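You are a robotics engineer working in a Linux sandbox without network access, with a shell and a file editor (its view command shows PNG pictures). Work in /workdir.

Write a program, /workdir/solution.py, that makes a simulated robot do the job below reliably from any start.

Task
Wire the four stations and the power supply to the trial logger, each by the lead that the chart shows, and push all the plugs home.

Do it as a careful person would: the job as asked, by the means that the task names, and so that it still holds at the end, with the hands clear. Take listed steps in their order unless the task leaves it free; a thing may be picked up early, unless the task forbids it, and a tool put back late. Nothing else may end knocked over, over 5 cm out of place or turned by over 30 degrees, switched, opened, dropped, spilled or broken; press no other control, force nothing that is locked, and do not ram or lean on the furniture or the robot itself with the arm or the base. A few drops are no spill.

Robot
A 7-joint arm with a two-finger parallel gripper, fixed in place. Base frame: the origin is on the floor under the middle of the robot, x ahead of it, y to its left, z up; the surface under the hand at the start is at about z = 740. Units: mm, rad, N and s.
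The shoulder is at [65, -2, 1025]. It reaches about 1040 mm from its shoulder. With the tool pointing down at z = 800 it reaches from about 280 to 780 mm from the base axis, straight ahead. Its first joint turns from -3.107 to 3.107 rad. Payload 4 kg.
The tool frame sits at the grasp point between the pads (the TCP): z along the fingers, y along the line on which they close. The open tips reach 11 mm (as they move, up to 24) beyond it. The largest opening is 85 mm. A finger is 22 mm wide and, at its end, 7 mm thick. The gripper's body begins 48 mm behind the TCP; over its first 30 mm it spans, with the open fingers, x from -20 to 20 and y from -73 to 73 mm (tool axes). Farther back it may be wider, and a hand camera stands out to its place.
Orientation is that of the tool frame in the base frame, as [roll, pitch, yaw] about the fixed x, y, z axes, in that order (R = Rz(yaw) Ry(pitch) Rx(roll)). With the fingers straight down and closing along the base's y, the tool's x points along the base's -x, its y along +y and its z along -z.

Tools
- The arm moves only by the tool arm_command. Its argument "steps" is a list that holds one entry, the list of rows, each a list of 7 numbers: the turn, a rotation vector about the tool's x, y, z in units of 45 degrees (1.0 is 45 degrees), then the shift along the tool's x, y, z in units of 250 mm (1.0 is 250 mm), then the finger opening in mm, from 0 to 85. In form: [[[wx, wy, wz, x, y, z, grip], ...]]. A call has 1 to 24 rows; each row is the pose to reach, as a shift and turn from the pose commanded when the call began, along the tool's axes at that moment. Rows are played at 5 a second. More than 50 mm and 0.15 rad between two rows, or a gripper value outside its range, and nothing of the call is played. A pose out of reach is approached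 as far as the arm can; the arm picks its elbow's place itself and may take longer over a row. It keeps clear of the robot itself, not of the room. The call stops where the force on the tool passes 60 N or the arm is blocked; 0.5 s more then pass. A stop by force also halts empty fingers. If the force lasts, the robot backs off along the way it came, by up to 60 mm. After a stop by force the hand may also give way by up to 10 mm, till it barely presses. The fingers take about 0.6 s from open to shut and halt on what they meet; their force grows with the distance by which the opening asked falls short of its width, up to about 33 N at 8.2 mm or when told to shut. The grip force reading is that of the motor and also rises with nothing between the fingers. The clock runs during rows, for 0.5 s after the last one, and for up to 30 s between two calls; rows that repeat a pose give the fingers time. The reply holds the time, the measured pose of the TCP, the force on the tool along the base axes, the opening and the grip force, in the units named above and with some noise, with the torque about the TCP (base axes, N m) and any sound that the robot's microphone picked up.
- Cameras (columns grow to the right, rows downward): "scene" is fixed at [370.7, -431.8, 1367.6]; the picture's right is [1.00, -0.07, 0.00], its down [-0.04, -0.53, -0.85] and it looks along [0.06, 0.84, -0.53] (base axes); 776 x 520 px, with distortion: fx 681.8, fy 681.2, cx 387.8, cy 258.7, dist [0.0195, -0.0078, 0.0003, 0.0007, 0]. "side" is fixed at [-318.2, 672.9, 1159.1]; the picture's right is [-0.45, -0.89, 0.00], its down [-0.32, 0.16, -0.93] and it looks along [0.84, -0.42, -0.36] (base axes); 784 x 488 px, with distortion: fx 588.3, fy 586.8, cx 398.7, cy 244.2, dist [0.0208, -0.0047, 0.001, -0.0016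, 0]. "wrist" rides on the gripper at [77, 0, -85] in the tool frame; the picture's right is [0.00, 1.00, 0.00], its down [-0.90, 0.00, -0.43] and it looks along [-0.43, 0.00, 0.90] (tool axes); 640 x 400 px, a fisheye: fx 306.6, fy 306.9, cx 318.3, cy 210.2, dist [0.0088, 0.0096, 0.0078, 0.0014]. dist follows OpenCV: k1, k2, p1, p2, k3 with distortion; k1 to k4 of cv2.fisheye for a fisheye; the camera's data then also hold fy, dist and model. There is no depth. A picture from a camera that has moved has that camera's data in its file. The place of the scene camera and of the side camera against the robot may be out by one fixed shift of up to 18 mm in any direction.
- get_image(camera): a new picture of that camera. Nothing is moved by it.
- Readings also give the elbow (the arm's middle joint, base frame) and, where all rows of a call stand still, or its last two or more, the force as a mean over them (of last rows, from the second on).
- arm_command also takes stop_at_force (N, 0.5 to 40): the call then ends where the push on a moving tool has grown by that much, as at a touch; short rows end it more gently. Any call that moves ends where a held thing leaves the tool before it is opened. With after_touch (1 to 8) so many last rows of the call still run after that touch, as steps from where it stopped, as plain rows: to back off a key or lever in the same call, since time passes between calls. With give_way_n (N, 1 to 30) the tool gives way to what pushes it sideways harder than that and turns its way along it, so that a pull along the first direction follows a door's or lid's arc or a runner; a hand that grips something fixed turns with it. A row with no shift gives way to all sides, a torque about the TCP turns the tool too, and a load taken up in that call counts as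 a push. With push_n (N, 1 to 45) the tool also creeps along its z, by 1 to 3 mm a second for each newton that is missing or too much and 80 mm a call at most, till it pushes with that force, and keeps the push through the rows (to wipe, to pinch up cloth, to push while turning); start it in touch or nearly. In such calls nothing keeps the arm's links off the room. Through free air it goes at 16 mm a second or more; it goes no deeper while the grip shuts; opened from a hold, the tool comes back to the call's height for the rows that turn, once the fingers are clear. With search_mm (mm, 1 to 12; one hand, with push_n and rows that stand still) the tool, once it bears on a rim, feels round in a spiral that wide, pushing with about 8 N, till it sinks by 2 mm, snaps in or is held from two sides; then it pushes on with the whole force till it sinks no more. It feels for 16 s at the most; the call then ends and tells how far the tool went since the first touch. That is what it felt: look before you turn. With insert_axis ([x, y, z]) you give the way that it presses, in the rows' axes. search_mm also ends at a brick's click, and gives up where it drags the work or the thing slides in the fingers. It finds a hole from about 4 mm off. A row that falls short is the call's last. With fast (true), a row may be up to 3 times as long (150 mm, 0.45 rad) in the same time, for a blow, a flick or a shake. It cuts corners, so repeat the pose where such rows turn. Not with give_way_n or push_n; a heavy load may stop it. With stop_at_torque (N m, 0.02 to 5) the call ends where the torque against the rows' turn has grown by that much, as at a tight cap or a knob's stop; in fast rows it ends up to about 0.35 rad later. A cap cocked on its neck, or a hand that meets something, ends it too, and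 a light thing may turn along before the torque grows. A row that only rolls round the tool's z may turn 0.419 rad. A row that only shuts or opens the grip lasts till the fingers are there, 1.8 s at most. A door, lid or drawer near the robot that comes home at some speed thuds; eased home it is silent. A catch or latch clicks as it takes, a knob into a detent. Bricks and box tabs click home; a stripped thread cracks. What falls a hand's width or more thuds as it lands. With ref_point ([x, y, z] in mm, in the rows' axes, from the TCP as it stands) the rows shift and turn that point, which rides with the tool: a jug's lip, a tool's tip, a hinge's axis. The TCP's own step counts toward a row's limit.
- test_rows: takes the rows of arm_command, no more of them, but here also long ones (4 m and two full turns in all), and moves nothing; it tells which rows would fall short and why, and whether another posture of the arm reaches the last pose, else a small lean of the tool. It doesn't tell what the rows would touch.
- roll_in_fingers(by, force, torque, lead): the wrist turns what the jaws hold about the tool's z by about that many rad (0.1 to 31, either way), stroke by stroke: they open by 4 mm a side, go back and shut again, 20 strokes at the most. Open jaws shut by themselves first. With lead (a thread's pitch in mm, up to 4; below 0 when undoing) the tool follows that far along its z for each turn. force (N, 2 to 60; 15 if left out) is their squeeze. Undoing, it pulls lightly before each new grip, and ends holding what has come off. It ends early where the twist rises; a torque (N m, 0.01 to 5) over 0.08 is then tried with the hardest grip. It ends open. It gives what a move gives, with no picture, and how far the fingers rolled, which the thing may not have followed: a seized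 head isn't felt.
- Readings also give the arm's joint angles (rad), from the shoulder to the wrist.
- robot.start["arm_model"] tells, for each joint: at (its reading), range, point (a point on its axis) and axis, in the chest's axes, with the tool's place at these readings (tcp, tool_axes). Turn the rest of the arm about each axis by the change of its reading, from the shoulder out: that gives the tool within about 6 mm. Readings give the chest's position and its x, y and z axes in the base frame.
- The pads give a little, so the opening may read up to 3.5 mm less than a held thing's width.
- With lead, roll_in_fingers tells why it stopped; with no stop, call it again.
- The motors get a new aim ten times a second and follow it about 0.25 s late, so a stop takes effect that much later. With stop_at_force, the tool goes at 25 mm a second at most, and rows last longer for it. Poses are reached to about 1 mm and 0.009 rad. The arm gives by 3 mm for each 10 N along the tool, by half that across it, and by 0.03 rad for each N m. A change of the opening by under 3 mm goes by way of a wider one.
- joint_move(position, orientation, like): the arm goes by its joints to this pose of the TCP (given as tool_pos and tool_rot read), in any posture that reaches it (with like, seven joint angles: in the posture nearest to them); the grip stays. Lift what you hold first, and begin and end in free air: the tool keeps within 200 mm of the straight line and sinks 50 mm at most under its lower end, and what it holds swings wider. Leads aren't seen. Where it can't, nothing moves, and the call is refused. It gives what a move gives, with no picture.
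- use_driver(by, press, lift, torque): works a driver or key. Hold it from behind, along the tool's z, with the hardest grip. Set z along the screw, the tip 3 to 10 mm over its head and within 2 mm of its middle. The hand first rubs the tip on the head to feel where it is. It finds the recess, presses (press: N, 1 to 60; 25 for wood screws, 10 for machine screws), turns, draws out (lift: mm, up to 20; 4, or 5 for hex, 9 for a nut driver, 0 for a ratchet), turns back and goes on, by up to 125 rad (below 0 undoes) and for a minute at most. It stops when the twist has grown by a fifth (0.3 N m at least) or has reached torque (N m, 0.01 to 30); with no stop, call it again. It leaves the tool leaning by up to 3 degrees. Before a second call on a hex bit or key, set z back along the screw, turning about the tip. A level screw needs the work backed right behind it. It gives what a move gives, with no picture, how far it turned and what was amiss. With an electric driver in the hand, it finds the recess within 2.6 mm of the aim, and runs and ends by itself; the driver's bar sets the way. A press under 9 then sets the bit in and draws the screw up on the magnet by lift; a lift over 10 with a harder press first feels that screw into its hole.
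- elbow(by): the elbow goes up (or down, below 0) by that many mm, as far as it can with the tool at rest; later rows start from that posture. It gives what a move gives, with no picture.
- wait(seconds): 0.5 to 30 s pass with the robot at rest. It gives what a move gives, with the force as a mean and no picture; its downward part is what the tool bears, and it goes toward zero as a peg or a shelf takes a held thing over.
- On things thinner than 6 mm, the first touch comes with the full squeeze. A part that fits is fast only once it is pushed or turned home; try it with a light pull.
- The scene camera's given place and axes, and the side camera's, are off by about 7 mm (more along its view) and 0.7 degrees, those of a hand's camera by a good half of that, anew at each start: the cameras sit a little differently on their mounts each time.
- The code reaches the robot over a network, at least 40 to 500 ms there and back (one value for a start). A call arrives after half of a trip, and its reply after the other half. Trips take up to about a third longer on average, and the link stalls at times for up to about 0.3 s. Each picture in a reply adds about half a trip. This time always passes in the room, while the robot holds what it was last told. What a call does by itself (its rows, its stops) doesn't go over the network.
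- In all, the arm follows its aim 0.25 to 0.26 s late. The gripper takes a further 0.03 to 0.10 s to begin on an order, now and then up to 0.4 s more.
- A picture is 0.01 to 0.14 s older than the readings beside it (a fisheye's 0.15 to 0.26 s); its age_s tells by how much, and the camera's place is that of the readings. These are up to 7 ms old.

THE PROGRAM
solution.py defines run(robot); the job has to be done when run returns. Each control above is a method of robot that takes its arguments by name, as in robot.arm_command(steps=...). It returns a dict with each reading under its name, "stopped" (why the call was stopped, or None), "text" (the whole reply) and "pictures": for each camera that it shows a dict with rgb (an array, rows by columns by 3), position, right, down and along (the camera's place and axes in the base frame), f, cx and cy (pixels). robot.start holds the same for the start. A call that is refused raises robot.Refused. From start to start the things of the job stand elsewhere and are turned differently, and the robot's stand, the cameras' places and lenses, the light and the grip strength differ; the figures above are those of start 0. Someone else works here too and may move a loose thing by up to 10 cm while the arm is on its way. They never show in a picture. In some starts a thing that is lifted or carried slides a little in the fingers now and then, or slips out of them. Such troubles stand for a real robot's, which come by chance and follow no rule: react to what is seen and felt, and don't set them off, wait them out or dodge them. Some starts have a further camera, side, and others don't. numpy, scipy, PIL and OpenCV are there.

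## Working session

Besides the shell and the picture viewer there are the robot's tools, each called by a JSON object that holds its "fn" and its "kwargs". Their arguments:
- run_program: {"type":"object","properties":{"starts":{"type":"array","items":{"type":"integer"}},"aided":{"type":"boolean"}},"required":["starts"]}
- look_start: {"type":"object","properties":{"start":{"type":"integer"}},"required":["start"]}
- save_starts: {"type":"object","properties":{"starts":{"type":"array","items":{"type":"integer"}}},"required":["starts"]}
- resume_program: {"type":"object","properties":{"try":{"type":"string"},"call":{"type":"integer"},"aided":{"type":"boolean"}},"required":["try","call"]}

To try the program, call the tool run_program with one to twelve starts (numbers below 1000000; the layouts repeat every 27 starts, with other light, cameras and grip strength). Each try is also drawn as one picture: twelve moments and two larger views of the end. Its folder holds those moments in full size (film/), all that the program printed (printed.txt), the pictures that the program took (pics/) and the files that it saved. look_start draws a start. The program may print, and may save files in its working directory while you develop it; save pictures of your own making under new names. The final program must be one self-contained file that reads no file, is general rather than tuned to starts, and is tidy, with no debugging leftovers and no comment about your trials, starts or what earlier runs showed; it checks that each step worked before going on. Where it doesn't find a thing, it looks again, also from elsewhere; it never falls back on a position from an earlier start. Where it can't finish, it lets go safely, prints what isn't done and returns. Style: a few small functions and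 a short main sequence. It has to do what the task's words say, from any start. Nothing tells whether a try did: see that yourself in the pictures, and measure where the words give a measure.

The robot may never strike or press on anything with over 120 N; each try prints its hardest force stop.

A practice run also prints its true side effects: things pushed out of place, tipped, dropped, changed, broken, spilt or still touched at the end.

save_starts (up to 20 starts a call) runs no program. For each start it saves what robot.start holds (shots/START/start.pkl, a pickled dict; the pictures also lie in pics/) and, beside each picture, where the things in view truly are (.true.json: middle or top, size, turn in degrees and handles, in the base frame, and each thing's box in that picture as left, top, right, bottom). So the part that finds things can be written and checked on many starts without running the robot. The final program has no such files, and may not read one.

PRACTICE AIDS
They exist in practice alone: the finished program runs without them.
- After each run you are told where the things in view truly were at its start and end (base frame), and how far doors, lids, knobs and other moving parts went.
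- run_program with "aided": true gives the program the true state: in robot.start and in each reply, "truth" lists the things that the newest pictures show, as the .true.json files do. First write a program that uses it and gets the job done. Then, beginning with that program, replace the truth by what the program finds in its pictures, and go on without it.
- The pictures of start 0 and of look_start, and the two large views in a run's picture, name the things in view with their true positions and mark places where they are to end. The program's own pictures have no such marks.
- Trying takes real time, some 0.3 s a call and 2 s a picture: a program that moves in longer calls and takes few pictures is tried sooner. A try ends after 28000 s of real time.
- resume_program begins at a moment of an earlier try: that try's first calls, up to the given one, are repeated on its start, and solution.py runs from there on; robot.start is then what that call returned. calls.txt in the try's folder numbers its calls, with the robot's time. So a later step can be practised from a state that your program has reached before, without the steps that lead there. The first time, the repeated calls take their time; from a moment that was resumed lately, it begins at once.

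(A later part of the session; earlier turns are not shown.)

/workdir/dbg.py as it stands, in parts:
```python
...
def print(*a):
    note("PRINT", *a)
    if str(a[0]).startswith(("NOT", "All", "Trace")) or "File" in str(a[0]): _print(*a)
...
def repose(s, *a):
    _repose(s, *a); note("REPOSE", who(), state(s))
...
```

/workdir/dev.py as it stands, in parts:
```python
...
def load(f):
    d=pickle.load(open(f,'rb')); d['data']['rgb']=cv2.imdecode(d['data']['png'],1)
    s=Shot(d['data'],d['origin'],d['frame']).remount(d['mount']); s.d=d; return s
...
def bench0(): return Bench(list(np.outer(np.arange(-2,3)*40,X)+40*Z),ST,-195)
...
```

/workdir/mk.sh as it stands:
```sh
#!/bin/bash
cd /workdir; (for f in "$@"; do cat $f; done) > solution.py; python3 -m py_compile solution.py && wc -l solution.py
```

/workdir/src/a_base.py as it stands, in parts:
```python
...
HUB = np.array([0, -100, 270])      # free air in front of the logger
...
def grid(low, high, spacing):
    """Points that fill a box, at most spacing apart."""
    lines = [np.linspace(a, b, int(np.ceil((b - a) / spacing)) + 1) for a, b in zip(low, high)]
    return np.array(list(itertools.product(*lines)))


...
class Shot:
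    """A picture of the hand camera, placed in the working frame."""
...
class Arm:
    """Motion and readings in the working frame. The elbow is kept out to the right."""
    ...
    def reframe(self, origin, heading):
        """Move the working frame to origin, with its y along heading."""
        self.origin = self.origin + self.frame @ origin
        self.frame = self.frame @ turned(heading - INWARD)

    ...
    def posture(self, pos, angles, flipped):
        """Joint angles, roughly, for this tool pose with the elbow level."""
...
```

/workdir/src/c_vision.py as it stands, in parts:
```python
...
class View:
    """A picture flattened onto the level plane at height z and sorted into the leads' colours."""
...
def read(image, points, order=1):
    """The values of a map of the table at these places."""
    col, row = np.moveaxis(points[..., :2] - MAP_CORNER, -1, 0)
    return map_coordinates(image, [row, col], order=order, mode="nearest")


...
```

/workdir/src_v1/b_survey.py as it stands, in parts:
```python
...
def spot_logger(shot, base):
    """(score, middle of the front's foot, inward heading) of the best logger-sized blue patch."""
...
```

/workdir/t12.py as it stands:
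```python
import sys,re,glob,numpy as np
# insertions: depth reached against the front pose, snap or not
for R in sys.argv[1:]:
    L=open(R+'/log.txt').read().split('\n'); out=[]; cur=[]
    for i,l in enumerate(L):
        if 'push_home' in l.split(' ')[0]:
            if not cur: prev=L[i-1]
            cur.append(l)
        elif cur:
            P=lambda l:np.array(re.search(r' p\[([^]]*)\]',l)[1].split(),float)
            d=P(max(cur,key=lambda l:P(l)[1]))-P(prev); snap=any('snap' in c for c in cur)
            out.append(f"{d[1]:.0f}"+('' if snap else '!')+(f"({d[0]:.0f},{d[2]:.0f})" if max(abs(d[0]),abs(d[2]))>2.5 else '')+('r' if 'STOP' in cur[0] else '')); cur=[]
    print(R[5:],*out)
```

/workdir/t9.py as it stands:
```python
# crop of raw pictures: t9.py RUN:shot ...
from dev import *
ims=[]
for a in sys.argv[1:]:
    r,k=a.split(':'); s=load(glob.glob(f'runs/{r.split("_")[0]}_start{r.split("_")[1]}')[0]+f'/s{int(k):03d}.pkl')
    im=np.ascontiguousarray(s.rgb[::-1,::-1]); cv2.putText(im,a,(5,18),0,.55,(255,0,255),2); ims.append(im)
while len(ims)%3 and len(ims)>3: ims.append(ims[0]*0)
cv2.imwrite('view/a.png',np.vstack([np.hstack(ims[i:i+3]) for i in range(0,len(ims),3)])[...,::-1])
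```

{"fn": "run_program", "kwargs": {"starts": [219,223,208,200,217,201,210,213,203,207,221,215]}}

```text
start 219: the program ran to its end; ended at 541 s after 254 calls; force stops 0; side effects: none; picture: runs/015_start219/film.png
truly, at the start (base frame, mm): red lead middle [335.0, 449.0, 753.0]; red plug middle [418.0, 313.0, 747.0], turned 145.0 degrees; red plug middle [446.0, 338.0, 747.0], turned 157.0 degrees; yellow lead middle [246.0, 539.0, 743.0]; yellow plug middle [359.0, 466.0, 747.0], turned -106.0 degrees; yellow plug middle [408.0, 472.0, 747.0], turned -119.0 degrees; green lead middle [307.0, 356.0, 742.0]; green plug middle [381.0, 214.0, 747.0], turned -147.0 degrees; green plug middle [409.0, 236.0, 747.0], turned -147.0 degrees; blue lead middle [628.0, -27.0, 742.0]; blue plug middle [537.0, 91.0, 746.0], turned 31.0 degrees; blue plug middle [568.0, 109.0, 746.0], turned 31.0 degrees; white lead middle [613.0, 114.0, 742.0]; white plug middle [476.0, 170.0, 747.0], turned 60.0 degrees; white plug middle [494.0, 201.0, 747.0], turned 60.0 degrees
truly, at the end (base frame, mm): red lead middle [298.0, 388.0, 768.0]; red plug middle [344.0, 563.0, 780.0], turned 139.0 degrees; red plug middle [456.0, 357.0, 780.0], turned -45.0 degrees; yellow lead middle [329.0, 324.0, 756.0]; yellow plug middle [484.0, 329.0, 780.0], turned -45.0 degrees; yellow plug middle [415.0, 493.0, 780.0], turned -45.0 degrees; green lead middle [523.0, 134.0, 758.0]; green plug middle [701.0, 207.0, 780.0], turned -45.0 degrees; green plug middle [513.0, 300.0, 780.0], turned -45.0 degrees; blue lead middle [571.0, 94.0, 759.0]; blue plug middle [534.0, 264.0, 781.0], turned -45.0 degrees; blue plug middle [764.0, 128.0, 780.0], turned -46.0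 degrees; white lead middle [628.0, 55.0, 757.0]; white plug middle [562.0, 236.0, 781.0], turned -45.0 degrees; white plug middle [835.0, 58.0, 780.0], turned -46.0 degrees; wiring chart middle [670.0, 551.0, 873.0], turned -45.0 degrees
All ten plugs are home.

start 223: the program ran to its end; ended at 991 s after 427 calls; force stops 0; side effects: none; picture: runs/015_start223/film.png
truly, at the start (base frame, mm): red lead middle [395.0, 323.0, 742.0]; red plug middle [504.0, 207.0, 747.0], turned -130.0 degrees; red plug middle [528.0, 235.0, 747.0], turned -130.0 degrees; yellow lead middle [519.0, 398.0, 742.0]; yellow plug middle [626.0, 379.0, 747.0], turned -147.0 degrees; yellow plug middle [656.0, 399.0, 747.0], turned -147.0 degrees; green lead middle [304.0, 288.0, 742.0]; green plug middle [421.0, 180.0, 747.0], turned -126.0 degrees; green plug middle [442.0, 209.0, 747.0], turned -126.0 degrees; blue lead middle [690.0, -42.0, 743.0]; blue plug middle [555.0, 37.0, 746.0], turned 56.0 degrees; blue plug middle [586.0, 51.0, 746.0], turned 57.0 degrees; white lead middle [680.0, 24.0, 743.0]; white plug middle [581.0, 139.0, 747.0], turned 37.0 degrees; white plug middle [613.0, 152.0, 747.0], turned 36.0 degrees
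truly, at the end (base frame, mm): red lead middle [372.0, 319.0, 757.0]; red plug middle [415.0, 493.0, 780.0], turned -45.0 degrees; red plug middle [527.0, 286.0, 780.0], turned -45.0 degrees; yellow lead middle [502.0, 289.0, 753.0]; yellow plug middle [584.0, 385.0, 747.0], turned -83.0 degrees; yellow plug middle [486.0, 422.0, 780.0], turned -45.0 degrees; green lead middle [592.0, 64.0, 759.0]; green plug middle [772.0, 136.0, 780.0], turned -45.0 degrees; green plug middle [583.0, 230.0, 780.0], turned -45.0 degrees; blue lead middle [677.0, 45.0, 762.0]; blue plug middle [834.0, 58.0, 781.0], turned -49.0 degrees; blue plug middle [604.0, 194.0, 780.0], turned -44.0 degrees; white lead middle [708.0, 7.0, 760.0]; white plug middle [906.0, -13.0, 780.0], turned -46.0 degrees; white plug middle [633.0, 166.0, 780.0], turned -45.0 degrees; wiring chart middle [810.0, 503.0, 873.0], turned -44.0 degrees
NOT DONE: not wired or not home: CH 2

start 208: the program ran to its end; ended at 720 s after 296 calls; force stops 0; side effects: none; picture: runs/015_start208/film.png
truly, at the start (base frame, mm): red lead middle [276.0, 544.0, 742.0]; red plug middle [370.0, 415.0, 747.0], turned -138.0 degrees; red plug middle [396.0, 440.0, 747.0], turned -138.0 degrees; yellow lead middle [390.0, 479.0, 744.0]; yellow plug middle [462.0, 342.0, 747.0], turned -115.0 degrees; yellow plug middle [477.0, 375.0, 747.0], turned -115.0 degrees; green lead middle [196.0, 475.0, 742.0]; green plug middle [310.0, 363.0, 747.0], turned -128.0 degrees; green plug middle [332.0, 391.0, 747.0], turned -128.0 degrees; blue lead middle [625.0, 105.0, 744.0]; blue plug middle [489.0, 179.0, 746.0], turned 57.0 degrees; blue plug middle [519.0, 197.0, 747.0], turned 61.0 degrees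; white lead middle [590.0, 97.0, 743.0]; white plug middle [554.0, 240.0, 747.0], turned 13.0 degrees; white plug middle [591.0, 246.0, 747.0], turned 13.0 degrees
truly, at the end (base frame, mm): red lead middle [298.0, 454.0, 757.0]; red plug middle [344.0, 634.0, 780.0], turned -45.0 degrees; red plug middle [456.0, 428.0, 780.0], turned -45.0 degrees; yellow lead middle [333.0, 417.0, 759.0]; yellow plug middle [415.0, 564.0, 780.0], turned -45.0 degrees; yellow plug middle [484.0, 399.0, 780.0], turned -45.0 degrees; green lead middle [522.0, 205.0, 758.0]; green plug middle [701.0, 277.0, 780.0], turned -45.0 degrees; green plug middle [513.0, 371.0, 780.0], turned -45.0 degrees; blue lead middle [599.0, 178.0, 764.0]; blue plug middle [764.0, 199.0, 781.0], turned -46.0 degrees; blue plug middle [534.0, 335.0, 781.0], turned -43.0 degrees; white lead middle [616.0, 143.0, 756.0]; white plug middle [562.0, 307.0, 780.0], turned -43.0 degrees; white plug middle [835.0, 128.0, 780.0], turned -45.0 degrees; wiring chart middle [785.0, 602.0, 873.0], turned -28.0 degrees
All ten plugs are home.

start 200: the program ran to its end; ended at 920 s after 447 calls; force stops 0; side effects: none; picture: runs/015_start200/film.png
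truly, at the start (base frame, mm): red lead middle [303.0, 349.0, 752.0]; red plug middle [414.0, 238.0, 747.0], turned -153.0 degrees; red plug middle [443.0, 270.0, 747.0], turned -145.0 degrees; yellow lead middle [222.0, 510.0, 742.0]; yellow plug middle [340.0, 404.0, 747.0], turned -125.0 degrees; yellow plug middle [361.0, 433.0, 747.0], turned -125.0 degrees; green lead middle [247.0, 340.0, 743.0]; green plug middle [333.0, 205.0, 747.0], turned -138.0 degrees; green plug middle [358.0, 229.0, 747.0], turned -135.0 degrees; blue lead middle [635.0, 6.0, 743.0]; blue plug middle [492.0, 45.0, 746.0], turned 68.0 degrees; blue plug middle [505.0, 74.0, 746.0], turned 62.0 degrees; white lead middle [671.0, 44.0, 743.0]; white plug middle [540.0, 110.0, 747.0], turned 58.0 degrees; white plug middle [556.0, 142.0, 747.0], turned 54.0 degrees
truly, at the end (base frame, mm): red lead middle [326.0, 322.0, 761.0]; red plug middle [421.0, 322.0, 780.0], turned -45.0 degrees; red plug middle [309.0, 528.0, 780.0], turned -45.0 degrees; yellow lead middle [293.0, 291.0, 756.0]; yellow plug middle [449.0, 293.0, 780.0], turned -45.0 degrees; yellow plug middle [380.0, 457.0, 780.0], turned -45.0 degrees; green lead middle [462.0, 136.0, 759.0]; green plug middle [666.0, 171.0, 780.0], turned -45.0 degrees; green plug middle [477.0, 265.0, 780.0], turned -45.0 degrees; blue lead middle [537.0, 59.0, 755.0]; blue plug middle [498.0, 229.0, 780.0], turned -44.0 degrees; blue plug middle [729.0, 93.0, 780.0], turned -47.0 degrees; white lead middle [573.0, 54.0, 757.0]; white plug middle [527.0, 201.0, 780.0], turned -45.0 degrees; white plug middle [800.0, 22.0, 780.0], turned -45.0 degrees; wiring chart middle [656.0, 529.0, 873.0], turned -55.0 degrees
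All ten plugs are home.

start 217: the program ran to its end; ended at 4 s after 3 calls; force stops 0; side effects: none; picture: runs/015_start217/film.png
truly, at the start (base frame, mm): red lead middle [226.0, 508.0, 743.0]; red plug middle [327.0, 391.0, 747.0], turned -136.0 degrees; red plug middle [354.0, 408.0, 747.0], turned -134.0 degrees; yellow lead middle [227.0, 642.0, 742.0]; yellow plug middle [304.0, 503.0, 747.0], turned -145.0 degrees; yellow plug middle [333.0, 523.0, 747.0], turned -145.0 degrees; green lead middle [220.0, 445.0, 743.0]; green plug middle [301.0, 306.0, 747.0], turned -145.0 degrees; green plug middle [327.0, 331.0, 747.0], turned -136.0 degrees; blue lead middle [548.0, 95.0, 742.0]; blue plug middle [421.0, 173.0, 746.0], turned 51.0 degrees; blue plug middle [444.0, 201.0, 746.0], turned 51.0 degrees; white lead middle [526.0, 199.0, 742.0]; white plug middle [387.0, 250.0, 747.0], turned 63.0 degrees; white plug middle [403.0, 282.0, 747.0], turned 63.0 degrees
truly, at the end (base frame, mm): red lead middle [226.0, 508.0, 743.0]; red plug middle [327.0, 391.0, 747.0], turned -136.0 degrees; red plug middle [354.0, 408.0, 747.0], turned -134.0 degrees; yellow lead middle [227.0, 642.0, 742.0]; yellow plug middle [304.0, 503.0, 747.0], turned -145.0 degrees; yellow plug middle [333.0, 523.0, 747.0], turned -145.0 degrees; green lead middle [220.0, 445.0, 743.0]; green plug middle [301.0, 306.0, 747.0], turned -145.0 degrees; green plug middle [327.0, 331.0, 747.0], turned -136.0 degrees; blue lead middle [548.0, 95.0, 742.0]; blue plug middle [421.0, 173.0, 746.0], turned 51.0 degrees; blue plug middle [444.0, 201.0, 746.0], turned 51.0 degrees; white lead middle [526.0, 199.0, 742.0]; white plug middle [387.0, 250.0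, 747.0], turned 63.0 degrees; white plug middle [403.0, 282.0, 747.0], turned 63.0 degrees
NOT DONE: it found no way there; nothing moved

start 201: the program ran to its end; ended at 792 s after 360 calls; force stops 0; side effects: none; picture: runs/015_start201/film.png
truly, at the start (base frame, mm): red lead middle [337.0, 435.0, 743.0]; red plug middle [418.0, 299.0, 747.0], turned -143.0 degrees; red plug middle [447.0, 320.0, 747.0], turned -143.0 degrees; yellow lead middle [237.0, 573.0, 742.0]; yellow plug middle [340.0, 451.0, 747.0], turned -133.0 degrees; yellow plug middle [365.0, 478.0, 747.0], turned -133.0 degrees; green lead middle [277.0, 413.0, 742.0]; green plug middle [333.0, 264.0, 747.0], turned -153.0 degrees; green plug middle [365.0, 280.0, 747.0], turned -153.0 degrees; blue lead middle [592.0, 27.0, 742.0]; blue plug middle [493.0, 138.0, 746.0], turned 35.0 degrees; blue plug middle [522.0, 158.0, 746.0], turned 35.0 degrees; white lead middle [584.0, 135.0, 742.0]; white plug middle [478.0, 242.0, 747.0], turned 24.0 degrees; white plug middle [511.0, 257.0, 747.0], turned 24.0 degrees
truly, at the end (base frame, mm): red lead middle [250.0, 411.0, 757.0]; red plug middle [421.0, 392.0, 780.0], turned -45.0 degrees; red plug middle [309.0, 599.0, 780.0], turned -45.0 degrees; yellow lead middle [299.0, 372.0, 763.0]; yellow plug middle [449.0, 364.0, 780.0], turned -65.0 degrees; yellow plug middle [380.0, 528.0, 780.0], turned 135.0 degrees; green lead middle [496.0, 300.0, 778.0]; green plug middle [665.0, 241.0, 780.0], turned -45.0 degrees; green plug middle [477.0, 336.0, 780.0], turned -14.0 degrees; blue lead middle [539.0, 127.0, 758.0]; blue plug middle [498.0, 299.0, 781.0], turned -42.0 degrees; blue plug middle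 [729.0, 164.0, 780.0], turned -45.0 degrees; white lead middle [605.0, 110.0, 761.0]; white plug middle [800.0, 93.0, 780.0], turned -46.0 degrees; white plug middle [527.0, 272.0, 780.0], turned -44.0 degrees; wiring chart middle [602.0, 596.0, 873.0], turned -51.0 degrees
All ten plugs are home.

start 210: the program ran to its end; ended at 962 s after 435 calls; force stops 0; side effects: none; picture: runs/015_start210/film.png
truly, at the start (base frame, mm): red lead middle [319.0, 406.0, 743.0]; red plug middle [421.0, 287.0, 747.0], turned -134.0 degrees; red plug middle [449.0, 310.0, 747.0], turned -131.0 degrees; yellow lead middle [446.0, 468.0, 742.0]; yellow plug middle [577.0, 426.0, 747.0], turned -131.0 degrees; yellow plug middle [600.0, 454.0, 747.0], turned -131.0 degrees; green lead middle [229.0, 454.0, 743.0]; green plug middle [305.0, 311.0, 747.0], turned -146.0 degrees; green plug middle [317.0, 328.0, 747.0], turned -154.0 degrees; blue lead middle [661.0, 38.0, 742.0]; blue plug middle [518.0, 79.0, 746.0], turned 67.0 degrees; blue plug middle [532.0, 113.0, 746.0], turned 67.0 degrees; white lead middle [733.0, 81.0, 742.0]; white plug middle [609.0, 163.0, 747.0], turned 50.0 degrees; white plug middle [632.0, 190.0, 747.0], turned 50.0 degrees
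truly, at the end (base frame, mm): red lead middle [287.0, 376.0, 754.0]; red plug middle [456.0, 357.0, 780.0], turned -45.0 degrees; red plug middle [344.0, 564.0, 780.0], turned -45.0 degrees; yellow lead middle [333.0, 348.0, 765.0]; yellow plug middle [415.0, 493.0, 780.0], turned 135.0 degrees; yellow plug middle [484.0, 329.0, 780.0], turned 135.0 degrees; green lead middle [530.0, 178.0, 772.0]; green plug middle [513.0, 300.0, 780.0], turned -48.0 degrees; green plug middle [701.0, 206.0, 780.0], turned -45.0 degrees; blue lead middle [584.0, 100.0, 761.0]; blue plug middle [533.0, 263.0, 780.0], turned -41.0 degrees; blue plug middle [765.0, 128.0, 780.0], turned -44.0 degrees; white lead middle [617.0, 132.0, 778.0]; white plug middle [562.0, 236.0, 779.0], turned -44.0 degrees; white plug middle [834.0, 58.0, 780.0], turned -49.0 degrees; wiring chart middle [753.0, 557.0, 873.0], turned -54.0 degrees
All ten plugs are home.

start 213: the program ran to its end; ended at 577 s after 269 calls; force stops 0; side effects: none; picture: runs/015_start213/film.png
truly, at the start (base frame, mm): red lead middle [301.0, 423.0, 742.0]; red plug middle [408.0, 305.0, 747.0], turned -131.0 degrees; red plug middle [432.0, 333.0, 747.0], turned -131.0 degrees; yellow lead middle [278.0, 556.0, 742.0]; yellow plug middle [388.0, 441.0, 747.0], turned -130.0 degrees; yellow plug middle [411.0, 469.0, 747.0], turned -130.0 degrees; green lead middle [241.0, 345.0, 742.0]; green plug middle [362.0, 242.0, 747.0], turned -124.0 degrees; green plug middle [382.0, 272.0, 747.0], turned -124.0 degrees; blue lead middle [658.0, 47.0, 742.0]; blue plug middle [514.0, 85.0, 746.0], turned 68.0 degrees; blue plug middle [527.0, 118.0, 746.0], turned 68.0 degrees; white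 lead middle [494.0, 90.0, 742.0]; white plug middle [449.0, 228.0, 747.0], turned 11.0 degrees; white plug middle [485.0, 235.0, 747.0], turned 11.0 degrees
truly, at the end (base frame, mm): red lead middle [300.0, 386.0, 757.0]; red plug middle [344.0, 564.0, 780.0], turned -45.0 degrees; red plug middle [456.0, 357.0, 780.0], turned -45.0 degrees; yellow lead middle [330.0, 323.0, 756.0]; yellow plug middle [484.0, 329.0, 780.0], turned -45.0 degrees; yellow plug middle [415.0, 493.0, 780.0], turned -45.0 degrees; green lead middle [524.0, 133.0, 758.0]; green plug middle [701.0, 207.0, 780.0], turned -45.0 degrees; green plug middle [513.0, 300.0, 780.0], turned -44.0 degrees; blue lead middle [653.0, 148.0, 758.0]; blue plug middle [765.0, 128.0, 781.0], turned -45.0 degrees; blue plug middle [534.0, 265.0, 780.0], turned -44.0 degrees; white lead middle [623.0, 54.0, 761.0]; white plug middle [562.0, 236.0, 781.0], turned -45.0 degrees; white plug middle [835.0, 58.0, 780.0], turned -45.0 degrees; two-way radio middle [470.0, 965.0, 832.0], turned -35.0 degrees
All ten plugs are home.

start 203: the program ran to its end; ended at 3 s after 3 calls; force stops 0; side effects: none; picture: runs/015_start203/film.png
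truly, at the start (base frame, mm): red lead middle [292.0, 418.0, 744.0]; red plug middle [418.0, 301.0, 747.0], turned -134.0 degrees; red plug middle [413.0, 348.0, 747.0], turned -138.0 degrees; yellow lead middle [250.0, 533.0, 742.0]; yellow plug middle [369.0, 431.0, 747.0], turned -121.0 degrees; yellow plug middle [391.0, 458.0, 747.0], turned -121.0 degrees; green lead middle [279.0, 372.0, 742.0]; green plug middle [364.0, 237.0, 747.0], turned -141.0 degrees; green plug middle [392.0, 260.0, 747.0], turned -141.0 degrees; blue lead middle [540.0, 81.0, 743.0]; blue plug middle [415.0, 171.0, 746.0], turned 49.0 degrees; blue plug middle [448.0, 191.0, 746.0], turned 45.0 degrees; white lead middle [632.0, 58.0, 743.0]; white plug middle [545.0, 167.0, 747.0], turned 28.0 degrees; white plug middle [564.0, 198.0, 747.0], turned 33.0 degrees
truly, at the end (base frame, mm): red lead middle [292.0, 418.0, 744.0]; red plug middle [418.0, 301.0, 747.0], turned -134.0 degrees; red plug middle [413.0, 348.0, 747.0], turned -138.0 degrees; yellow lead middle [250.0, 533.0, 742.0]; yellow plug middle [369.0, 431.0, 747.0], turned -121.0 degrees; yellow plug middle [391.0, 458.0, 747.0], turned -121.0 degrees; green lead middle [279.0, 372.0, 742.0]; green plug middle [364.0, 237.0, 747.0], turned -141.0 degrees; green plug middle [392.0, 260.0, 747.0], turned -141.0 degrees; blue lead middle [540.0, 81.0, 743.0]; blue plug middle [415.0, 171.0, 746.0], turned 49.0 degrees; blue plug middle [448.0, 191.0, 746.0], turned 45.0 degrees; white lead middle [632.0, 58.0, 743.0]; white plug middle [545.0, 167.0, 747.0], turned 28.0 degrees; white plug middle [564.0, 198.0, 747.0], turned 33.0 degrees
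NOT DONE: it found no way there; nothing moved

start 207: the program ran to its end; ended at 608 s after 241 calls; force stops 0; side effects: none; picture: runs/015_start207/film.png
truly, at the start (base frame, mm): red lead middle [227.0, 502.0, 742.0]; red plug middle [330.0, 381.0, 747.0], turned -133.0 degrees; red plug middle [355.0, 408.0, 747.0], turned -133.0 degrees; yellow lead middle [242.0, 592.0, 742.0]; yellow plug middle [352.0, 477.0, 747.0], turned -129.0 degrees; yellow plug middle [375.0, 505.0, 747.0], turned -129.0 degrees; green lead middle [192.0, 425.0, 742.0]; green plug middle [294.0, 304.0, 747.0], turned -133.0 degrees; green plug middle [319.0, 330.0, 747.0], turned -133.0 degrees; blue lead middle [546.0, 85.0, 742.0]; blue plug middle [426.0, 174.0, 746.0], turned 46.0 degrees; blue plug middle [451.0, 200.0, 746.0], turned 46.0 degrees; white lead middle [557.0, 194.0, 742.0]; white plug middle [443.0, 290.0, 747.0], turned 43.0 degrees; white plug middle [470.0, 315.0, 747.0], turned 43.0 degrees
truly, at the end (base frame, mm): red lead middle [250.0, 411.0, 756.0]; red plug middle [421.0, 392.0, 780.0], turned -45.0 degrees; red plug middle [309.0, 599.0, 780.0], turned -45.0 degrees; yellow lead middle [295.0, 357.0, 757.0]; yellow plug middle [449.0, 364.0, 780.0], turned -45.0 degrees; yellow plug middle [380.0, 528.0, 780.0], turned -45.0 degrees; green lead middle [487.0, 169.0, 758.0]; green plug middle [666.0, 242.0, 780.0], turned -45.0 degrees; green plug middle [477.0, 336.0, 780.0], turned -45.0 degrees; blue lead middle [547.0, 144.0, 757.0]; blue plug middle [729.0, 164.0, 780.0], turned -46.0 degrees; blue plug middle [498.0, 300.0, 780.0], turned -44.0 degrees; white lead middle [589.0, 99.0, 763.0]; white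 plug middle [526.0, 272.0, 779.0], turned -45.0 degrees; white plug middle [800.0, 93.0, 781.0], turned 169.0 degrees; wiring chart middle [604.0, 645.0, 873.0], turned -52.0 degrees
All ten plugs are home.

start 221: the program ran to its end; ended at 657 s after 246 calls; force stops 0; side effects: none; picture: runs/015_start221/film.png
truly, at the start (base frame, mm): red lead middle [370.0, 466.0, 742.0]; red plug middle [455.0, 331.0, 747.0], turned -141.0 degrees; red plug middle [483.0, 353.0, 747.0], turned -141.0 degrees; yellow lead middle [349.0, 606.0, 742.0]; yellow plug middle [424.0, 465.0, 747.0], turned -145.0 degrees; yellow plug middle [453.0, 486.0, 747.0], turned -145.0 degrees; green lead middle [321.0, 418.0, 742.0]; green plug middle [394.0, 276.0, 747.0], turned -146.0 degrees; green plug middle [424.0, 296.0, 747.0], turned -146.0 degrees; blue lead middle [604.0, 61.0, 744.0]; blue plug middle [487.0, 163.0, 746.0], turned 48.0 degrees; blue plug middle [519.0, 171.0, 746.0], turned 52.0 degrees; white lead middle [591.0, 125.0, 742.0]; white plug middle [509.0, 249.0, 747.0], turned 26.0 degrees; white plug middle [543.0, 264.0, 747.0], turned 29.0 degrees
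truly, at the end (base frame, mm): red lead middle [336.0, 422.0, 757.0]; red plug middle [380.0, 599.0, 780.0], turned -45.0 degrees; red plug middle [491.0, 392.0, 780.0], turned -45.0 degrees; yellow lead middle [365.0, 359.0, 757.0]; yellow plug middle [520.0, 364.0, 780.0], turned -45.0 degrees; yellow plug middle [450.0, 528.0, 780.0], turned -45.0 degrees; green lead middle [558.0, 170.0, 758.0]; green plug middle [737.0, 242.0, 780.0], turned -45.0 degrees; green plug middle [548.0, 336.0, 780.0], turned -45.0 degrees; blue lead middle [606.0, 130.0, 758.0]; blue plug middle [569.0, 300.0, 780.0], turned -45.0 degrees; blue plug middle [800.0, 164.0, 781.0], turned -46.0 degrees; white lead middle [664.0, 92.0, 755.0]; white plug middle [597.0, 272.0, 780.0], turned -45.0 degrees; white plug middle [871.0, 93.0, 780.0], turned -45.0 degrees; wiring chart middle [782.0, 602.0, 873.0], turned -46.0 degrees
All ten plugs are home.

start 215: the program ran to its end; ended at 624 s after 315 calls; force stops 0; side effects: none; picture: runs/015_start215/film.png
truly, at the start (base frame, mm): red lead middle [322.0, 485.0, 742.0]; red plug middle [422.0, 361.0, 747.0], turned -135.0 degrees; red plug middle [447.0, 387.0, 747.0], turned -135.0 degrees; yellow lead middle [354.0, 593.0, 742.0]; yellow plug middle [431.0, 454.0, 747.0], turned -144.0 degrees; yellow plug middle [461.0, 475.0, 747.0], turned -144.0 degrees; green lead middle [369.0, 372.0, 742.0]; green plug middle [480.0, 273.0, 747.0], turned -143.0 degrees; green plug middle [508.0, 295.0, 747.0], turned -143.0 degrees; blue lead middle [632.0, 30.0, 742.0]; blue plug middle [527.0, 134.0, 746.0], turned 38.0 degrees; blue plug middle [555.0, 157.0, 746.0], turned 38.0 degrees; white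 lead middle [691.0, 114.0, 742.0]; white plug middle [581.0, 214.0, 747.0], turned 41.0 degrees; white plug middle [608.0, 238.0, 747.0], turned 41.0 degrees
truly, at the end (base frame, mm): red lead middle [322.0, 410.0, 756.0]; red plug middle [491.0, 392.0, 780.0], turned -45.0 degrees; red plug middle [380.0, 599.0, 780.0], turned -45.0 degrees; yellow lead middle [366.0, 357.0, 757.0]; yellow plug middle [520.0, 364.0, 780.0], turned -45.0 degrees; yellow plug middle [450.0, 528.0, 780.0], turned -45.0 degrees; green lead middle [574.0, 163.0, 758.0]; green plug middle [737.0, 242.0, 780.0], turned -45.0 degrees; green plug middle [548.0, 336.0, 780.0], turned -45.0 degrees; blue lead middle [605.0, 130.0, 759.0]; blue plug middle [569.0, 300.0, 780.0], turned -44.0 degrees; blue plug middle [800.0, 164.0, 781.0], turned -46.0 degrees; white lead middle [661.0, 92.0, 757.0]; white plug middle [597.0, 272.0, 781.0], turned -45.0 degrees; white plug middle [871.0, 93.0, 780.0], turned -44.0 degrees; notebook middle [1184.0, 279.0, 746.0], turned -51.0 degrees
NOT DONE: not wired or not home: see above
```

```bash
cd /workdir; python3 sm.py runs/015_start{219,223,208,200,201,210,213,207,221,215}; cat runs/015_start217/log.txt runs/015_start217/calls.txt | cut -c1-400; python3 t12.py runs/015*
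```

```text
== 015_start219 wP[15,-7] 
   101s bR #16(183,-125,136,0.84) G2,0 L43 => blue brought into the open wl bR[8,0] bl gF[15,-7] gl[15,7] rT[15,-13] rl[15,-13] yl yR[22,-7] OUT POWER -2.741050287332506 #45 
   467s yR #44(-202,36,42,0.86) G22,-7 => All tens are home. 540s
== 015_start223 wP[15,7] wl bR[15,7] bl gF[15,-7] gl rT[15,-7] rl[8,0] yR[2,-7] 
   481s yl #44(-115,98,52,0.86) => will try again: there is no room to take hold of the yellow lead 
   511s yl #49(-115,97,52,0.86) => will try again: there is no room to take hold of the yellow lead 
   542s yl #54(-116,98,52,0.87) => will try again: there is no room to take hold of the yellow lead 
   572s yl #59(-115,98,52,0.86) => will try again: there is no room to take hold of the yellow lead 
   601s yl #64(-115,97,52,0.86) => will try again: there is no room to take hold of the yellow lead 
   631s yl #69(-115,98,52,0.86) => will try again: there is no room to take hold of the yellow lead 
   661s yl #74(-115,98,52,0.85) => will try again: there is no room to take hold of the yellow lead 
   690s yl #79(-115,98,52,0.86) => will try again: there is no room to take hold of the yellow lead 
   718s yl #84(-115,97,52,0.86) => will try again: there is no room to take hold of the yellow lead 
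   747s yl #89(-115,97,52,0.86) => will try again: there is no room to take hold of the yellow lead 
   785s yl #97(-105,-8,-43,0.43) => will try again: there is no room to take hold of the yellow lead 
   822s yl #105(-105,-8,-43,0.43) => will try again: there is no room to take hold of the yellow lead 
   871s yl #114(-115,97,52,0.85) => will try again: there is no room to take hold of the yellow lead 
   922s yl #124(-104,-8,-43,0.42) => will try again: there is no room to take hold of the yellow lead 
   972s yl #134(-104,-8,-43,0.42) => will try again: there is no room to take hold of the yellow lead 
    => NOT DONE: not wired or not home: CH 2 991s
== 015_start208 wl wP gF[15,-7] 
   216s bl #22(116,-159,-169,0.71) G2,0 L109 => blue brought into the open 
   276s bR #26(189,-64,160,0.76) G2,0 L37 => blue brought into the open bR[8,0] bl[15,7] rT[15,-7] yR[15,-7] gl[8,0] 
   559s rl #45(-141,-38,-2,0.88) G8,-19 => red is not rightly in the fingers (gap 6.4 mm) rl[15,-13] yl[8,0] OUT FORCE -2.8058617607500453 #54 
   647s yl #51(-160,-11,14,0.84) G8,0 => All tens are home. 718s
== 015_start200 wP[15,-7] bR[15,-7] wl bl[15,-7] gF[15,-7] 
   281s rT #29(-35,-49,114,0.69) G2,0 L43 => fingers did not get down beside the lead 
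   312s rl #34(96,-202,160,0.5) => will try again: there is no room to take hold of the red lead 
   331s rl #39(96,-202,160,0.47) => will try again: there is no room to take hold of the red lead 
   351s gl #43(-0,-44,107,0.91) G2,0 L43 => green brought into the open gl[8,0] 
   428s rT #50(-60,-72,125,0.8) G2,0 L43 => red brought into the open yl[15,-7] yR[8,0] rT[8,0] 
   574s rl #63(-133,10,149,0.8) G15,-13 => red brought into the open 
   612s rl #67(-137,-39,170,0.85) G15,7 => red did not go into CH 1 
   674s rl #70(-107,-74,93,0.8) G15,0 => red did not go into CH 1 
   723s rl #73(-121,-65,104,0.77) G15,0 => red brought into the open rl[15,7] OUT POWER inf #78 OUT FORCE -5.7706526747013065 #80 
   761s rl #77(-125,-66,105,0.82) G15,7 => the in POWER does not look home wP[15,-13] 
   870s wP #87(320,-1,68,0.9) G15,-13 L8 => All tens are home. 920s
== 015_start201 wP[15,7] wl[8,0] bl[15,7] bR gF[15,-7] rl[15,-13] 
   330s rT #31(-19,-35,-8,0.88) G2,0 L121 => red brought into the open 
   378s gl #35(29,-64,-8,0.84) G15,0 L13 => green did not go into CH 3 gl[8,0] 
   492s rT #42(-40,-27,31,0.89) G2,0 L97 => red brought into the open 
   542s rT #47(-23,-75,31,0.86) G15,-7 => fingers did not get down beside the lead 
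   573s rT #51(-22,-74,28,0.79) G2,0 L43 => red brought into the open rT yl[2,0] yR[8,0] 
   704s yR #63(-166,40,90,0.85) G8,0 => All tens are home. 791s
== 015_start210 wl[15,7] bR[15,-7] wP[8,19] bl 
   235s gF #25(-164,-142,-11,0.89) G2,0 L49 => green brought into the open gF 
   385s gl #34(180,33,36,0.6) G22,-7 L12 => green is not rightly in the fingers (gap 3.5 mm) 
   421s gl #39(179,32,36,0.6) G15,0 L13 => green brought into the open 
   465s gl #43(298,-72,18,0.87) G15,0 => green did not go into CH 3 gl[15,7] rT 
   609s rl #55(79,-109,36,0.44) G2,0 L61 => red brought into the open rl[8,0] 
   696s yR #64(-56,165,5,0.89) G8,0 => yellow did not go into ROTARY 
   765s yR => yellow is not where it was seen 
   791s yR => yellow is not where it was seen 
   815s yl #79(-69,112,13,0.82) G10,0 L126 => yellow brought into the open yl[15,-7] yR[8,0] OUT DATA 0.6437845434338725 #90 
   904s yR #86(-224,3,154,0.85) G8,0 => All tens are home. 961s
== 015_start213 wP[15,-7] bl[15,-7] bR wl[8,0] gF[15,-7] gl[8,0] rT[15,-7] rl[8,0] yl[15,-7] 
   466s yR #40(-151,75,73,0.84) G2,0 L43 => yellow brought into the open yR[8,0] 
   508s yR #44(-231,-10,92,0.83) G8,0 => All tens are home. 576s
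== 015_start207 wl[15,7] bR[15,7] bl[15,7] 
   201s wP #22(9,-25,177,0.79) G2,0 L109 => white brought into the open wP gF[15,-7] gl[8,0] rl[15,-7] rT[8,0] yl[15,-7] yR[8,0] 
   531s yR #44(-169,48,84,0.87) G8,0 => All tens are home. 607s
== 015_start221 wP wl[8,0] bl[15,7] bR[15,7] gF[15,-7] gl[8,0] rT[15,-7] rl[8,0] yl[15,-7] 
   543s yR #41(-150,72,79,0.85) G10,0 L43 => yellow brought into the open yR[8,0] 
   594s yR #45(-221,-5,89,0.78) G8,0 => All tens are home. 656s
== 015_start215 wP[15,-7] bl[15,7] bR[15,-7] wl[8,0] gF[15,-7] gl[15,7] rT[15,7] rl[8,0] yl[15,-7] yR[15,13] OUT POWER inf #41 OUT FORCE -9.269583057515236 #43 OUT DATA -5.879352984532181 #44 
   408s yR #40(-143,61,74,0.86) G15,13 L13 => the in POWER does not look home OUT POWER inf #48 OUT FORCE -8.768650471455237 #50 OUT DATA -6.3609809044963415 #51 
    G29 0 L4 => the in POWER does not look home OUT POWER inf #55 OUT FORCE -8.794212037416049 #57 
    G29 0 L4 => the in POWER does not look home OUT POWER inf #62 OUT FORCE -9.780440561227305 #64 
    G29 0 L4 => the in POWER does not look home 
    G29 0 L4 => NOT DONE: not wired or not home: see above 624s
PRINT NOT DONE: it found no way there; nothing moved
set_grip<let_go t3 p[ 84.1 422.8 334.8] a[-0.  0. -0.] F[-0.2  0.3 -0.1] gap 85.3 q[ 1.5  0.3 -0.   1.4  0.   1.4  1.6]   
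move<let_go t4 p[ 83.9 422.7 354.7] a[-0.   0.  -0.1] F[-0.2  0.6 -0.7] gap 85.3 q[ 1.5  0.3 -0.   1.4  0.   1.5  1.6]   
1 2.7 s arm_command
2 3.9 s arm_command
015_start200 27 27 27 24 46 46 46 46 46 48! 50! 48 25
015_start201 26 28 25 26 46 46 27!(-0,3) 45 46 48 45
015_start203
015_start207 28 27 26 27 46 46 45 46 46 45
015_start208 26 25 46 25 25 46 46 46 46 47
015_start210 28 26 26 25 48 27!(1,3) 46 46 46 43! 46 46
015_start213 25 24 25 26 47 45 47 47 46 46
015_start215 24 25 24 25 45 46 46 46 45 45
015_start217
015_start219 26 25 25 24 46 46 46 46 46 47
015_start221 26 27 25 26 46 45 46 46 47 46
015_start223 27 27 29(0,5) 26 45 46 45 46 46
```

```bash
cd /workdir && python3 sm.py runs/015_start200 622 655 | grep -v "look\|SHOT"; python3 sm.py runs/015_start210 735 757| grep -v "look\|SHOT";  python3 t9.py 015_215:41 015_215:42 015_215:43 015_200:78 015_200:67 015_200:70 015_223:44 015_223:45 015_210:79
```

```text
move<go<travel<pick t623 p[-133.3 -2.4 144.2] a[-50. 7.3 3.4] F[0.3 0.4 0.5] gap 21.1 
move<go<travel<pick t627 p[-129.9 -44.7 105.9] a[170.3 15. 7.1] F[0.7 -0.4 -0.3] gap 21.1 
move<pick t630 p[-130.4 -44.3 44. ] a[170.5 15. 7. ] F[0.3 0.1 0.6] gap 21.1 
move<pick t632 p[-130.2 -44. 28.4] a[170.5 15. 7.1] F[0.1 -0.4 -0.6] gap 21.1 
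set_grip<pick t633 p[-130.1 -43.9 28.5] a[170. 15. 7.1] F[-0.1 -0.1 0. ] gap 13.9 
move<go<carry t634 p[-130.3 -44.3 93.8] a[170.2 15. 7. ] F[0.6 0.6 -0.1] gap 13.9 
move<go<carry t639 p[-105.5 -56. 94.1] a[-49.8 15. 3.6] F[0.5 -0.1 -0.8] gap 13.9 
move<go<carry t643 p[-79.7 -67.8 93.4] a[90. 15.2 -0. ] F[0.4 0.1 0.1] gap 13.9 
move t645 p[-79.9 -67.5 61.7] a[89.9 15.1 -0. ] F[-0.8 0.8 0.3] gap 13.9 
move<push_home t647 p[-80.4 -50.6 61.9] a[90. 15. 0.] F[-0.8 -0.9 0.4] gap 13.9 STOP 7: force; the commanded pos
push_home t653 p[-79.6 -40.7 65.3] a[90.2 12.9 -0.1] F[0.1 -9.1 1.9] gap 13.9 [7.2, 6.3, 3.4] STOP 3: it sank and bears again, or is held from two sid
move<push_home t654 p[-79.5 -39.7 63.9] a[90.4 12.9 -0. ] F[-1.8 -0.5 -3. ] gap 13.9 STOP 5: force; the commanded pos
move<push_home t735 p[-205. 42.6 58.1] a[89.9 7. 0.1] F[0.5 4.5 -3.1] gap 13.9 STOP 11: force; the commanded po
move<push_home t737 p[-205. 45.6 58. ] a[89.7 7.1 -0.1] F[3.7 -20.7 5.5] gap 13.9 
move t739 p[-204.9 13.7 57.5] a[90.2 9.3 -0.3] F[-0.5 0.6 -0.2] gap 13.9 
move<go<carry<put_down t740 p[-205. 13.9 80.2] a[90.1 9.2 -0.3] F[0.1 0.9 -0.5] gap 13.9 
move<go<carry<put_down t741 p[-200.7 -50.6 78.7] a[90. 8.1 -0.1] F[-0.7 1.1 0.4] gap 13.9 
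move<put_down t744 p[-199.4 -50.5 30.1] a[90. 7.6 0.3] F[-0. -0.7 1.3] gap 13.9 STOP 6: force; the commanded pos
set_grip<let_go<put_down t745 p[-199.4 -50.4 30.2] a[90. 7.6 0.2] F[0.1 0.1 0.5] gap 21.0 
move<let_go<put_down t747 p[-199.5 -51.1 105.8] a[90. 7.6 0.2] F[0.9 0.2 -0.2] gap 21.0 
PRINT will try again: the yellow plug did not go into ROTARY
set_grip<let_go t748 p[-199.9 -51.2 105.3] a[90. 7.6 0.2] F[0.1 0.3 -0. ] gap 21.0 
move<let_go t749 p[-199.9 -51.2 125.4] a[90. 7.6 0.2] F[0. 0. 0.] gap 21.0 
```

View /workdir/view/a.png

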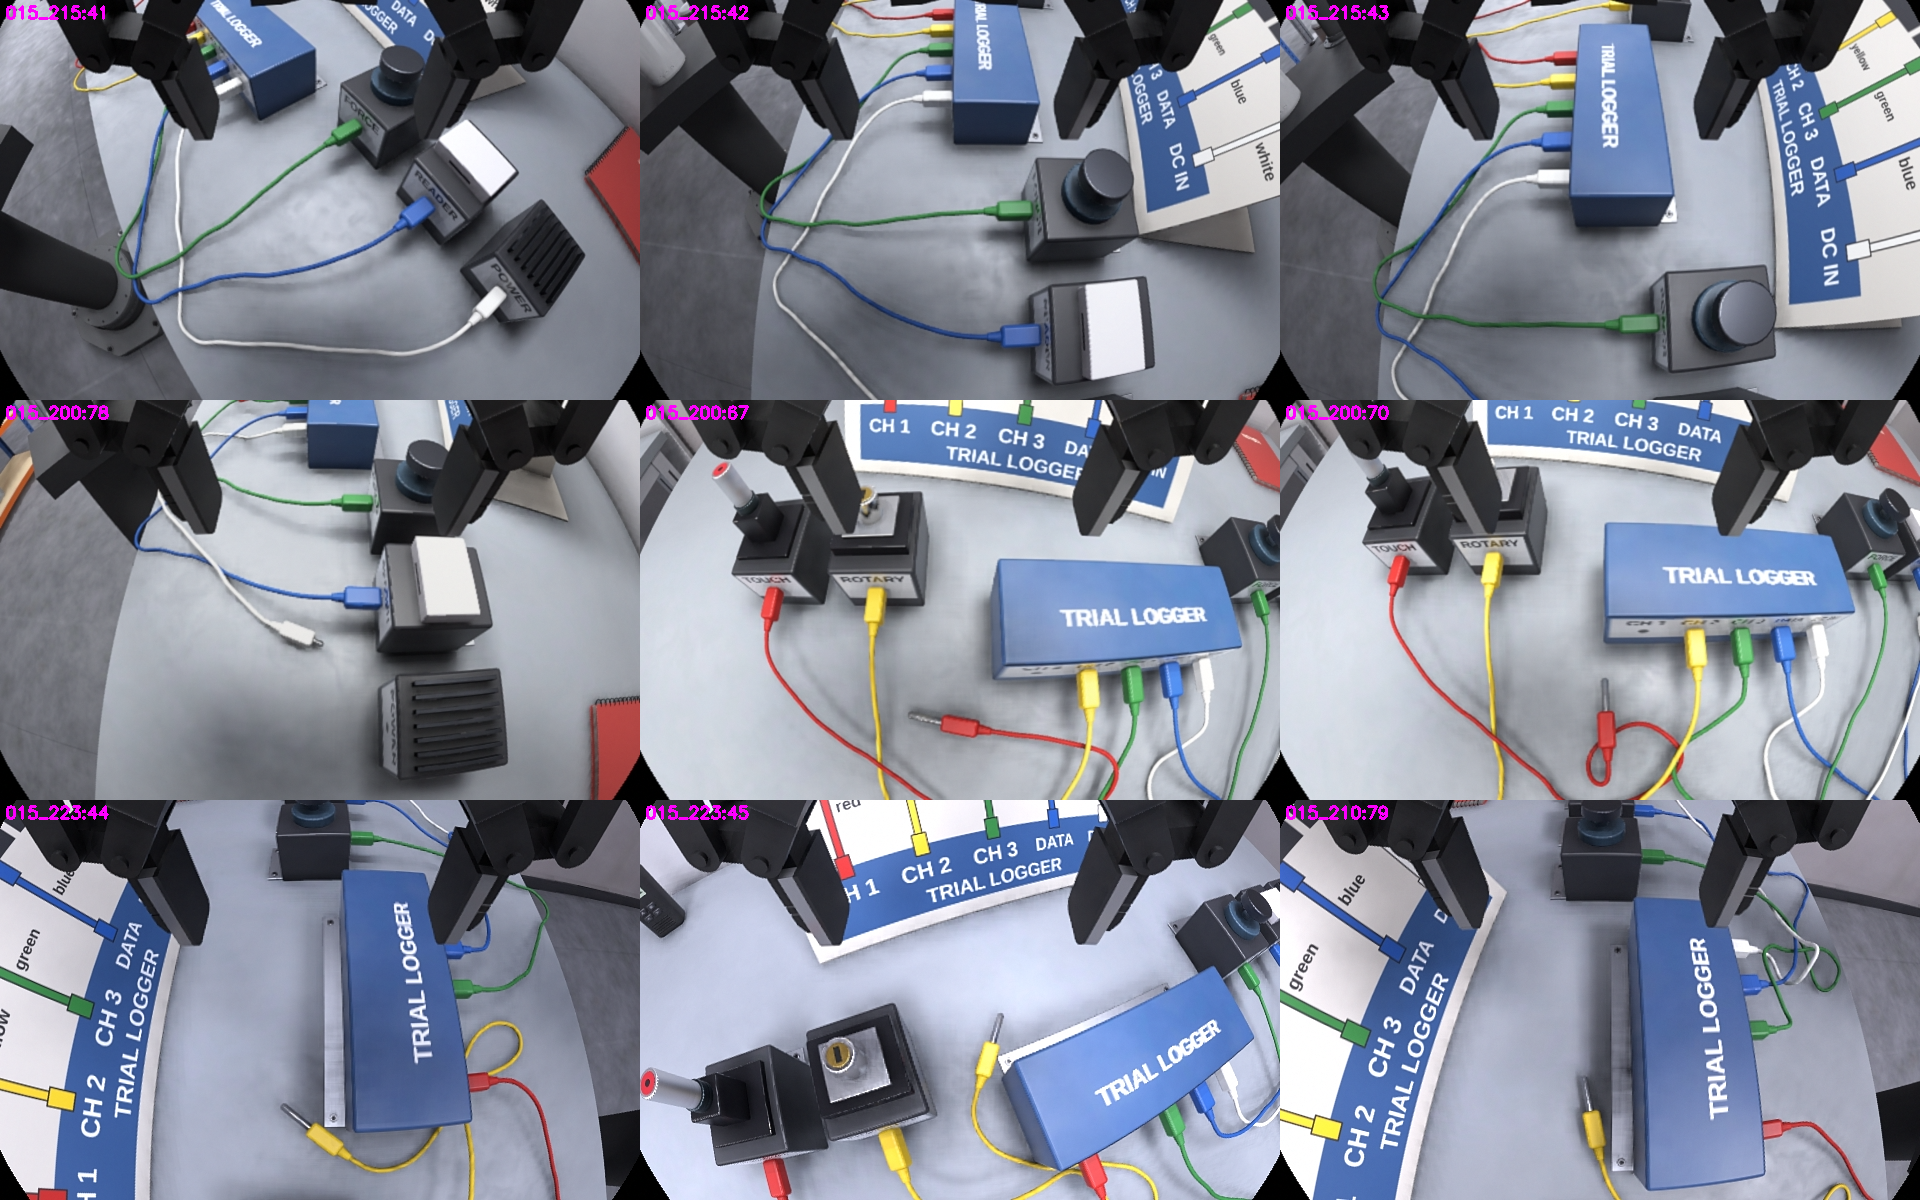

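```bash
cd /workdir && python3 sm.py runs/015_start210 700 736| grep -v "look\|SHOT" | tail -12; python3 - <<'E'
from dev import *
b=bench0()
for f,n in (('runs/015_start215/s041.pkl','POWER'),('runs/015_start215/s043.pkl','FORCE'),('runs/015_start215/s044.pkl','DATA')):
    s=load(f); v=View(s,b,40); k=[k for k in b.sockets if k.name==n][0]
    patch = k.pos + grid((-12, -70, 0), (12, -12, 0), 0.5)
    print(s.pos,(read(v.masks[k.colour], patch).reshape(49, -1).sum(0) / 2)[56::4], (read(np.float32(v.seen), patch).reshape(49, -1).sum(0) / 2)[56::4])
E
cat > x4.py <<'E'

def run(robot):
    arm = Arm(robot)
    score, origin, heading = spot_logger(Shot(robot.start["pictures"]["wrist"], arm.origin, arm.frame), arm.base)
    arm.reframe(origin, heading)
    def attempt(name, pos, angles, flipped):
        try:
            arm.repose(pos, angles, flipped); print(name, "ok", np.round(arm.reading["joint angles"], 1), arm.reading["t"]); return True
        except robot.Refused as e:
            print(name, "refused", e, arm.posture(pos, angles, flipped).round(1)); return False
    if not attempt("a", HUB, (90, 25, 0), True):
        attempt("a again", HUB, (90, 25, 0), True)
        attempt("other wrist", HUB, (90, 25, 0), False)
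    for k in range(6):
        attempt(f"flip{k}", HUB + k * 10 * Z, (90 + 10 * (k % 3 - 1), 15, 0), not arm.flipped)
E
./mk.sh src/*.py x4.py
```

```text
move<go<travel<pick t712 p[-59.7 163.9 105.7] a[4.8 8.2 0.2] F[1.1 1.1 -0.1] gap 21.9 
move<pick t716 p[-60.6 164. 41.2] a[4.9 7.9 -0.1] F[-0.2 -0.4 0.7] gap 21.9 
move<settle<pick t716 p[-61.3 164.5 42.3] a[4.9 7.9 -0.1] F[0.4 -0.6 0.5] gap 21.9 
move<pick t718 p[-60.6 165.5 26. ] a[5. 8.2 0.3] F[0.5 0.2 -0.5] gap 21.9 
set_grip<pick t719 p[-60.8 165.5 25.8] a[5. 8.2 0.3] F[0. -0.1 0. ] gap 13.9 
move<go<carry t721 p[-61. 164.6 150.7] a[5. 8.1 0.3] F[0.6 0.2 -1.6] gap 13.9 
move<go<carry t724 p[-203.6 3. 150.9] a[90. 8.3 0.1] F[0.3 -0.3 -0.5] gap 13.9 
move t728 p[-205.5 3.1 59.4] a[90. 7.9 -0.2] F[0.9 0.4 -0.3] gap 13.9 
move<settle t729 p[-205.8 3.2 57.8] a[89.9 8.1 0.1] F[-0.6 0.1 -0.4] gap 13.9 
move<settle t730 p[-204. 2.3 58.9] a[89.9 8.1 0.1] F[0.1 -0.3 -0.4] gap 13.9 
move<push_home t732 p[-205.1 21.6 57.9] a[90.3 7.7 0.2] F[1.9 -2.2 -2. ] gap 13.9 
move<push_home t735 p[-205. 42.6 58.1] a[89.9 7. 0.1] F[0.5 4.5 -3.1] gap 13.9 STOP 11: force; the commanded po
[326.4 -69.  274.8] [ 4.   5.   6.8  8.   8.   9.3 11.3 11.2 14.  15.   0.   0.   0.   0.   0.   0. ] [24.5 24.5 24.5 24.5 24.5 24.5 24.5 24.5 24.5 24.5  0.   0.   0.   0.   0.   0. ]
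[203.7  23.5 272.5] [ 4.   4.5  6.   7.   7.8  8.   9.9 12.7  9.9  9.5 12.3 13.5 13.5 13.5 13.3 13. ] [24.5 24.5 24.5 24.5 24.5 24.5 24.5 24.5 24.5 24.5 24.5 24.5 24.5 24.5 24.5 24.5]
[ 81.5 -47.7 272.8] [ 3.2  4.2  6.   6.7  7.5  8.  10.5 16.  14.  13.4 17.7 17.8 18.1 18.3 18.4 18.5] [24.5 24.5 24.5 24.5 24.5 24.5 24.5 24.5 24.5 24.5 24.5 24.5 24.5 24.5 24.5 24.5]
1032 solution.py
```

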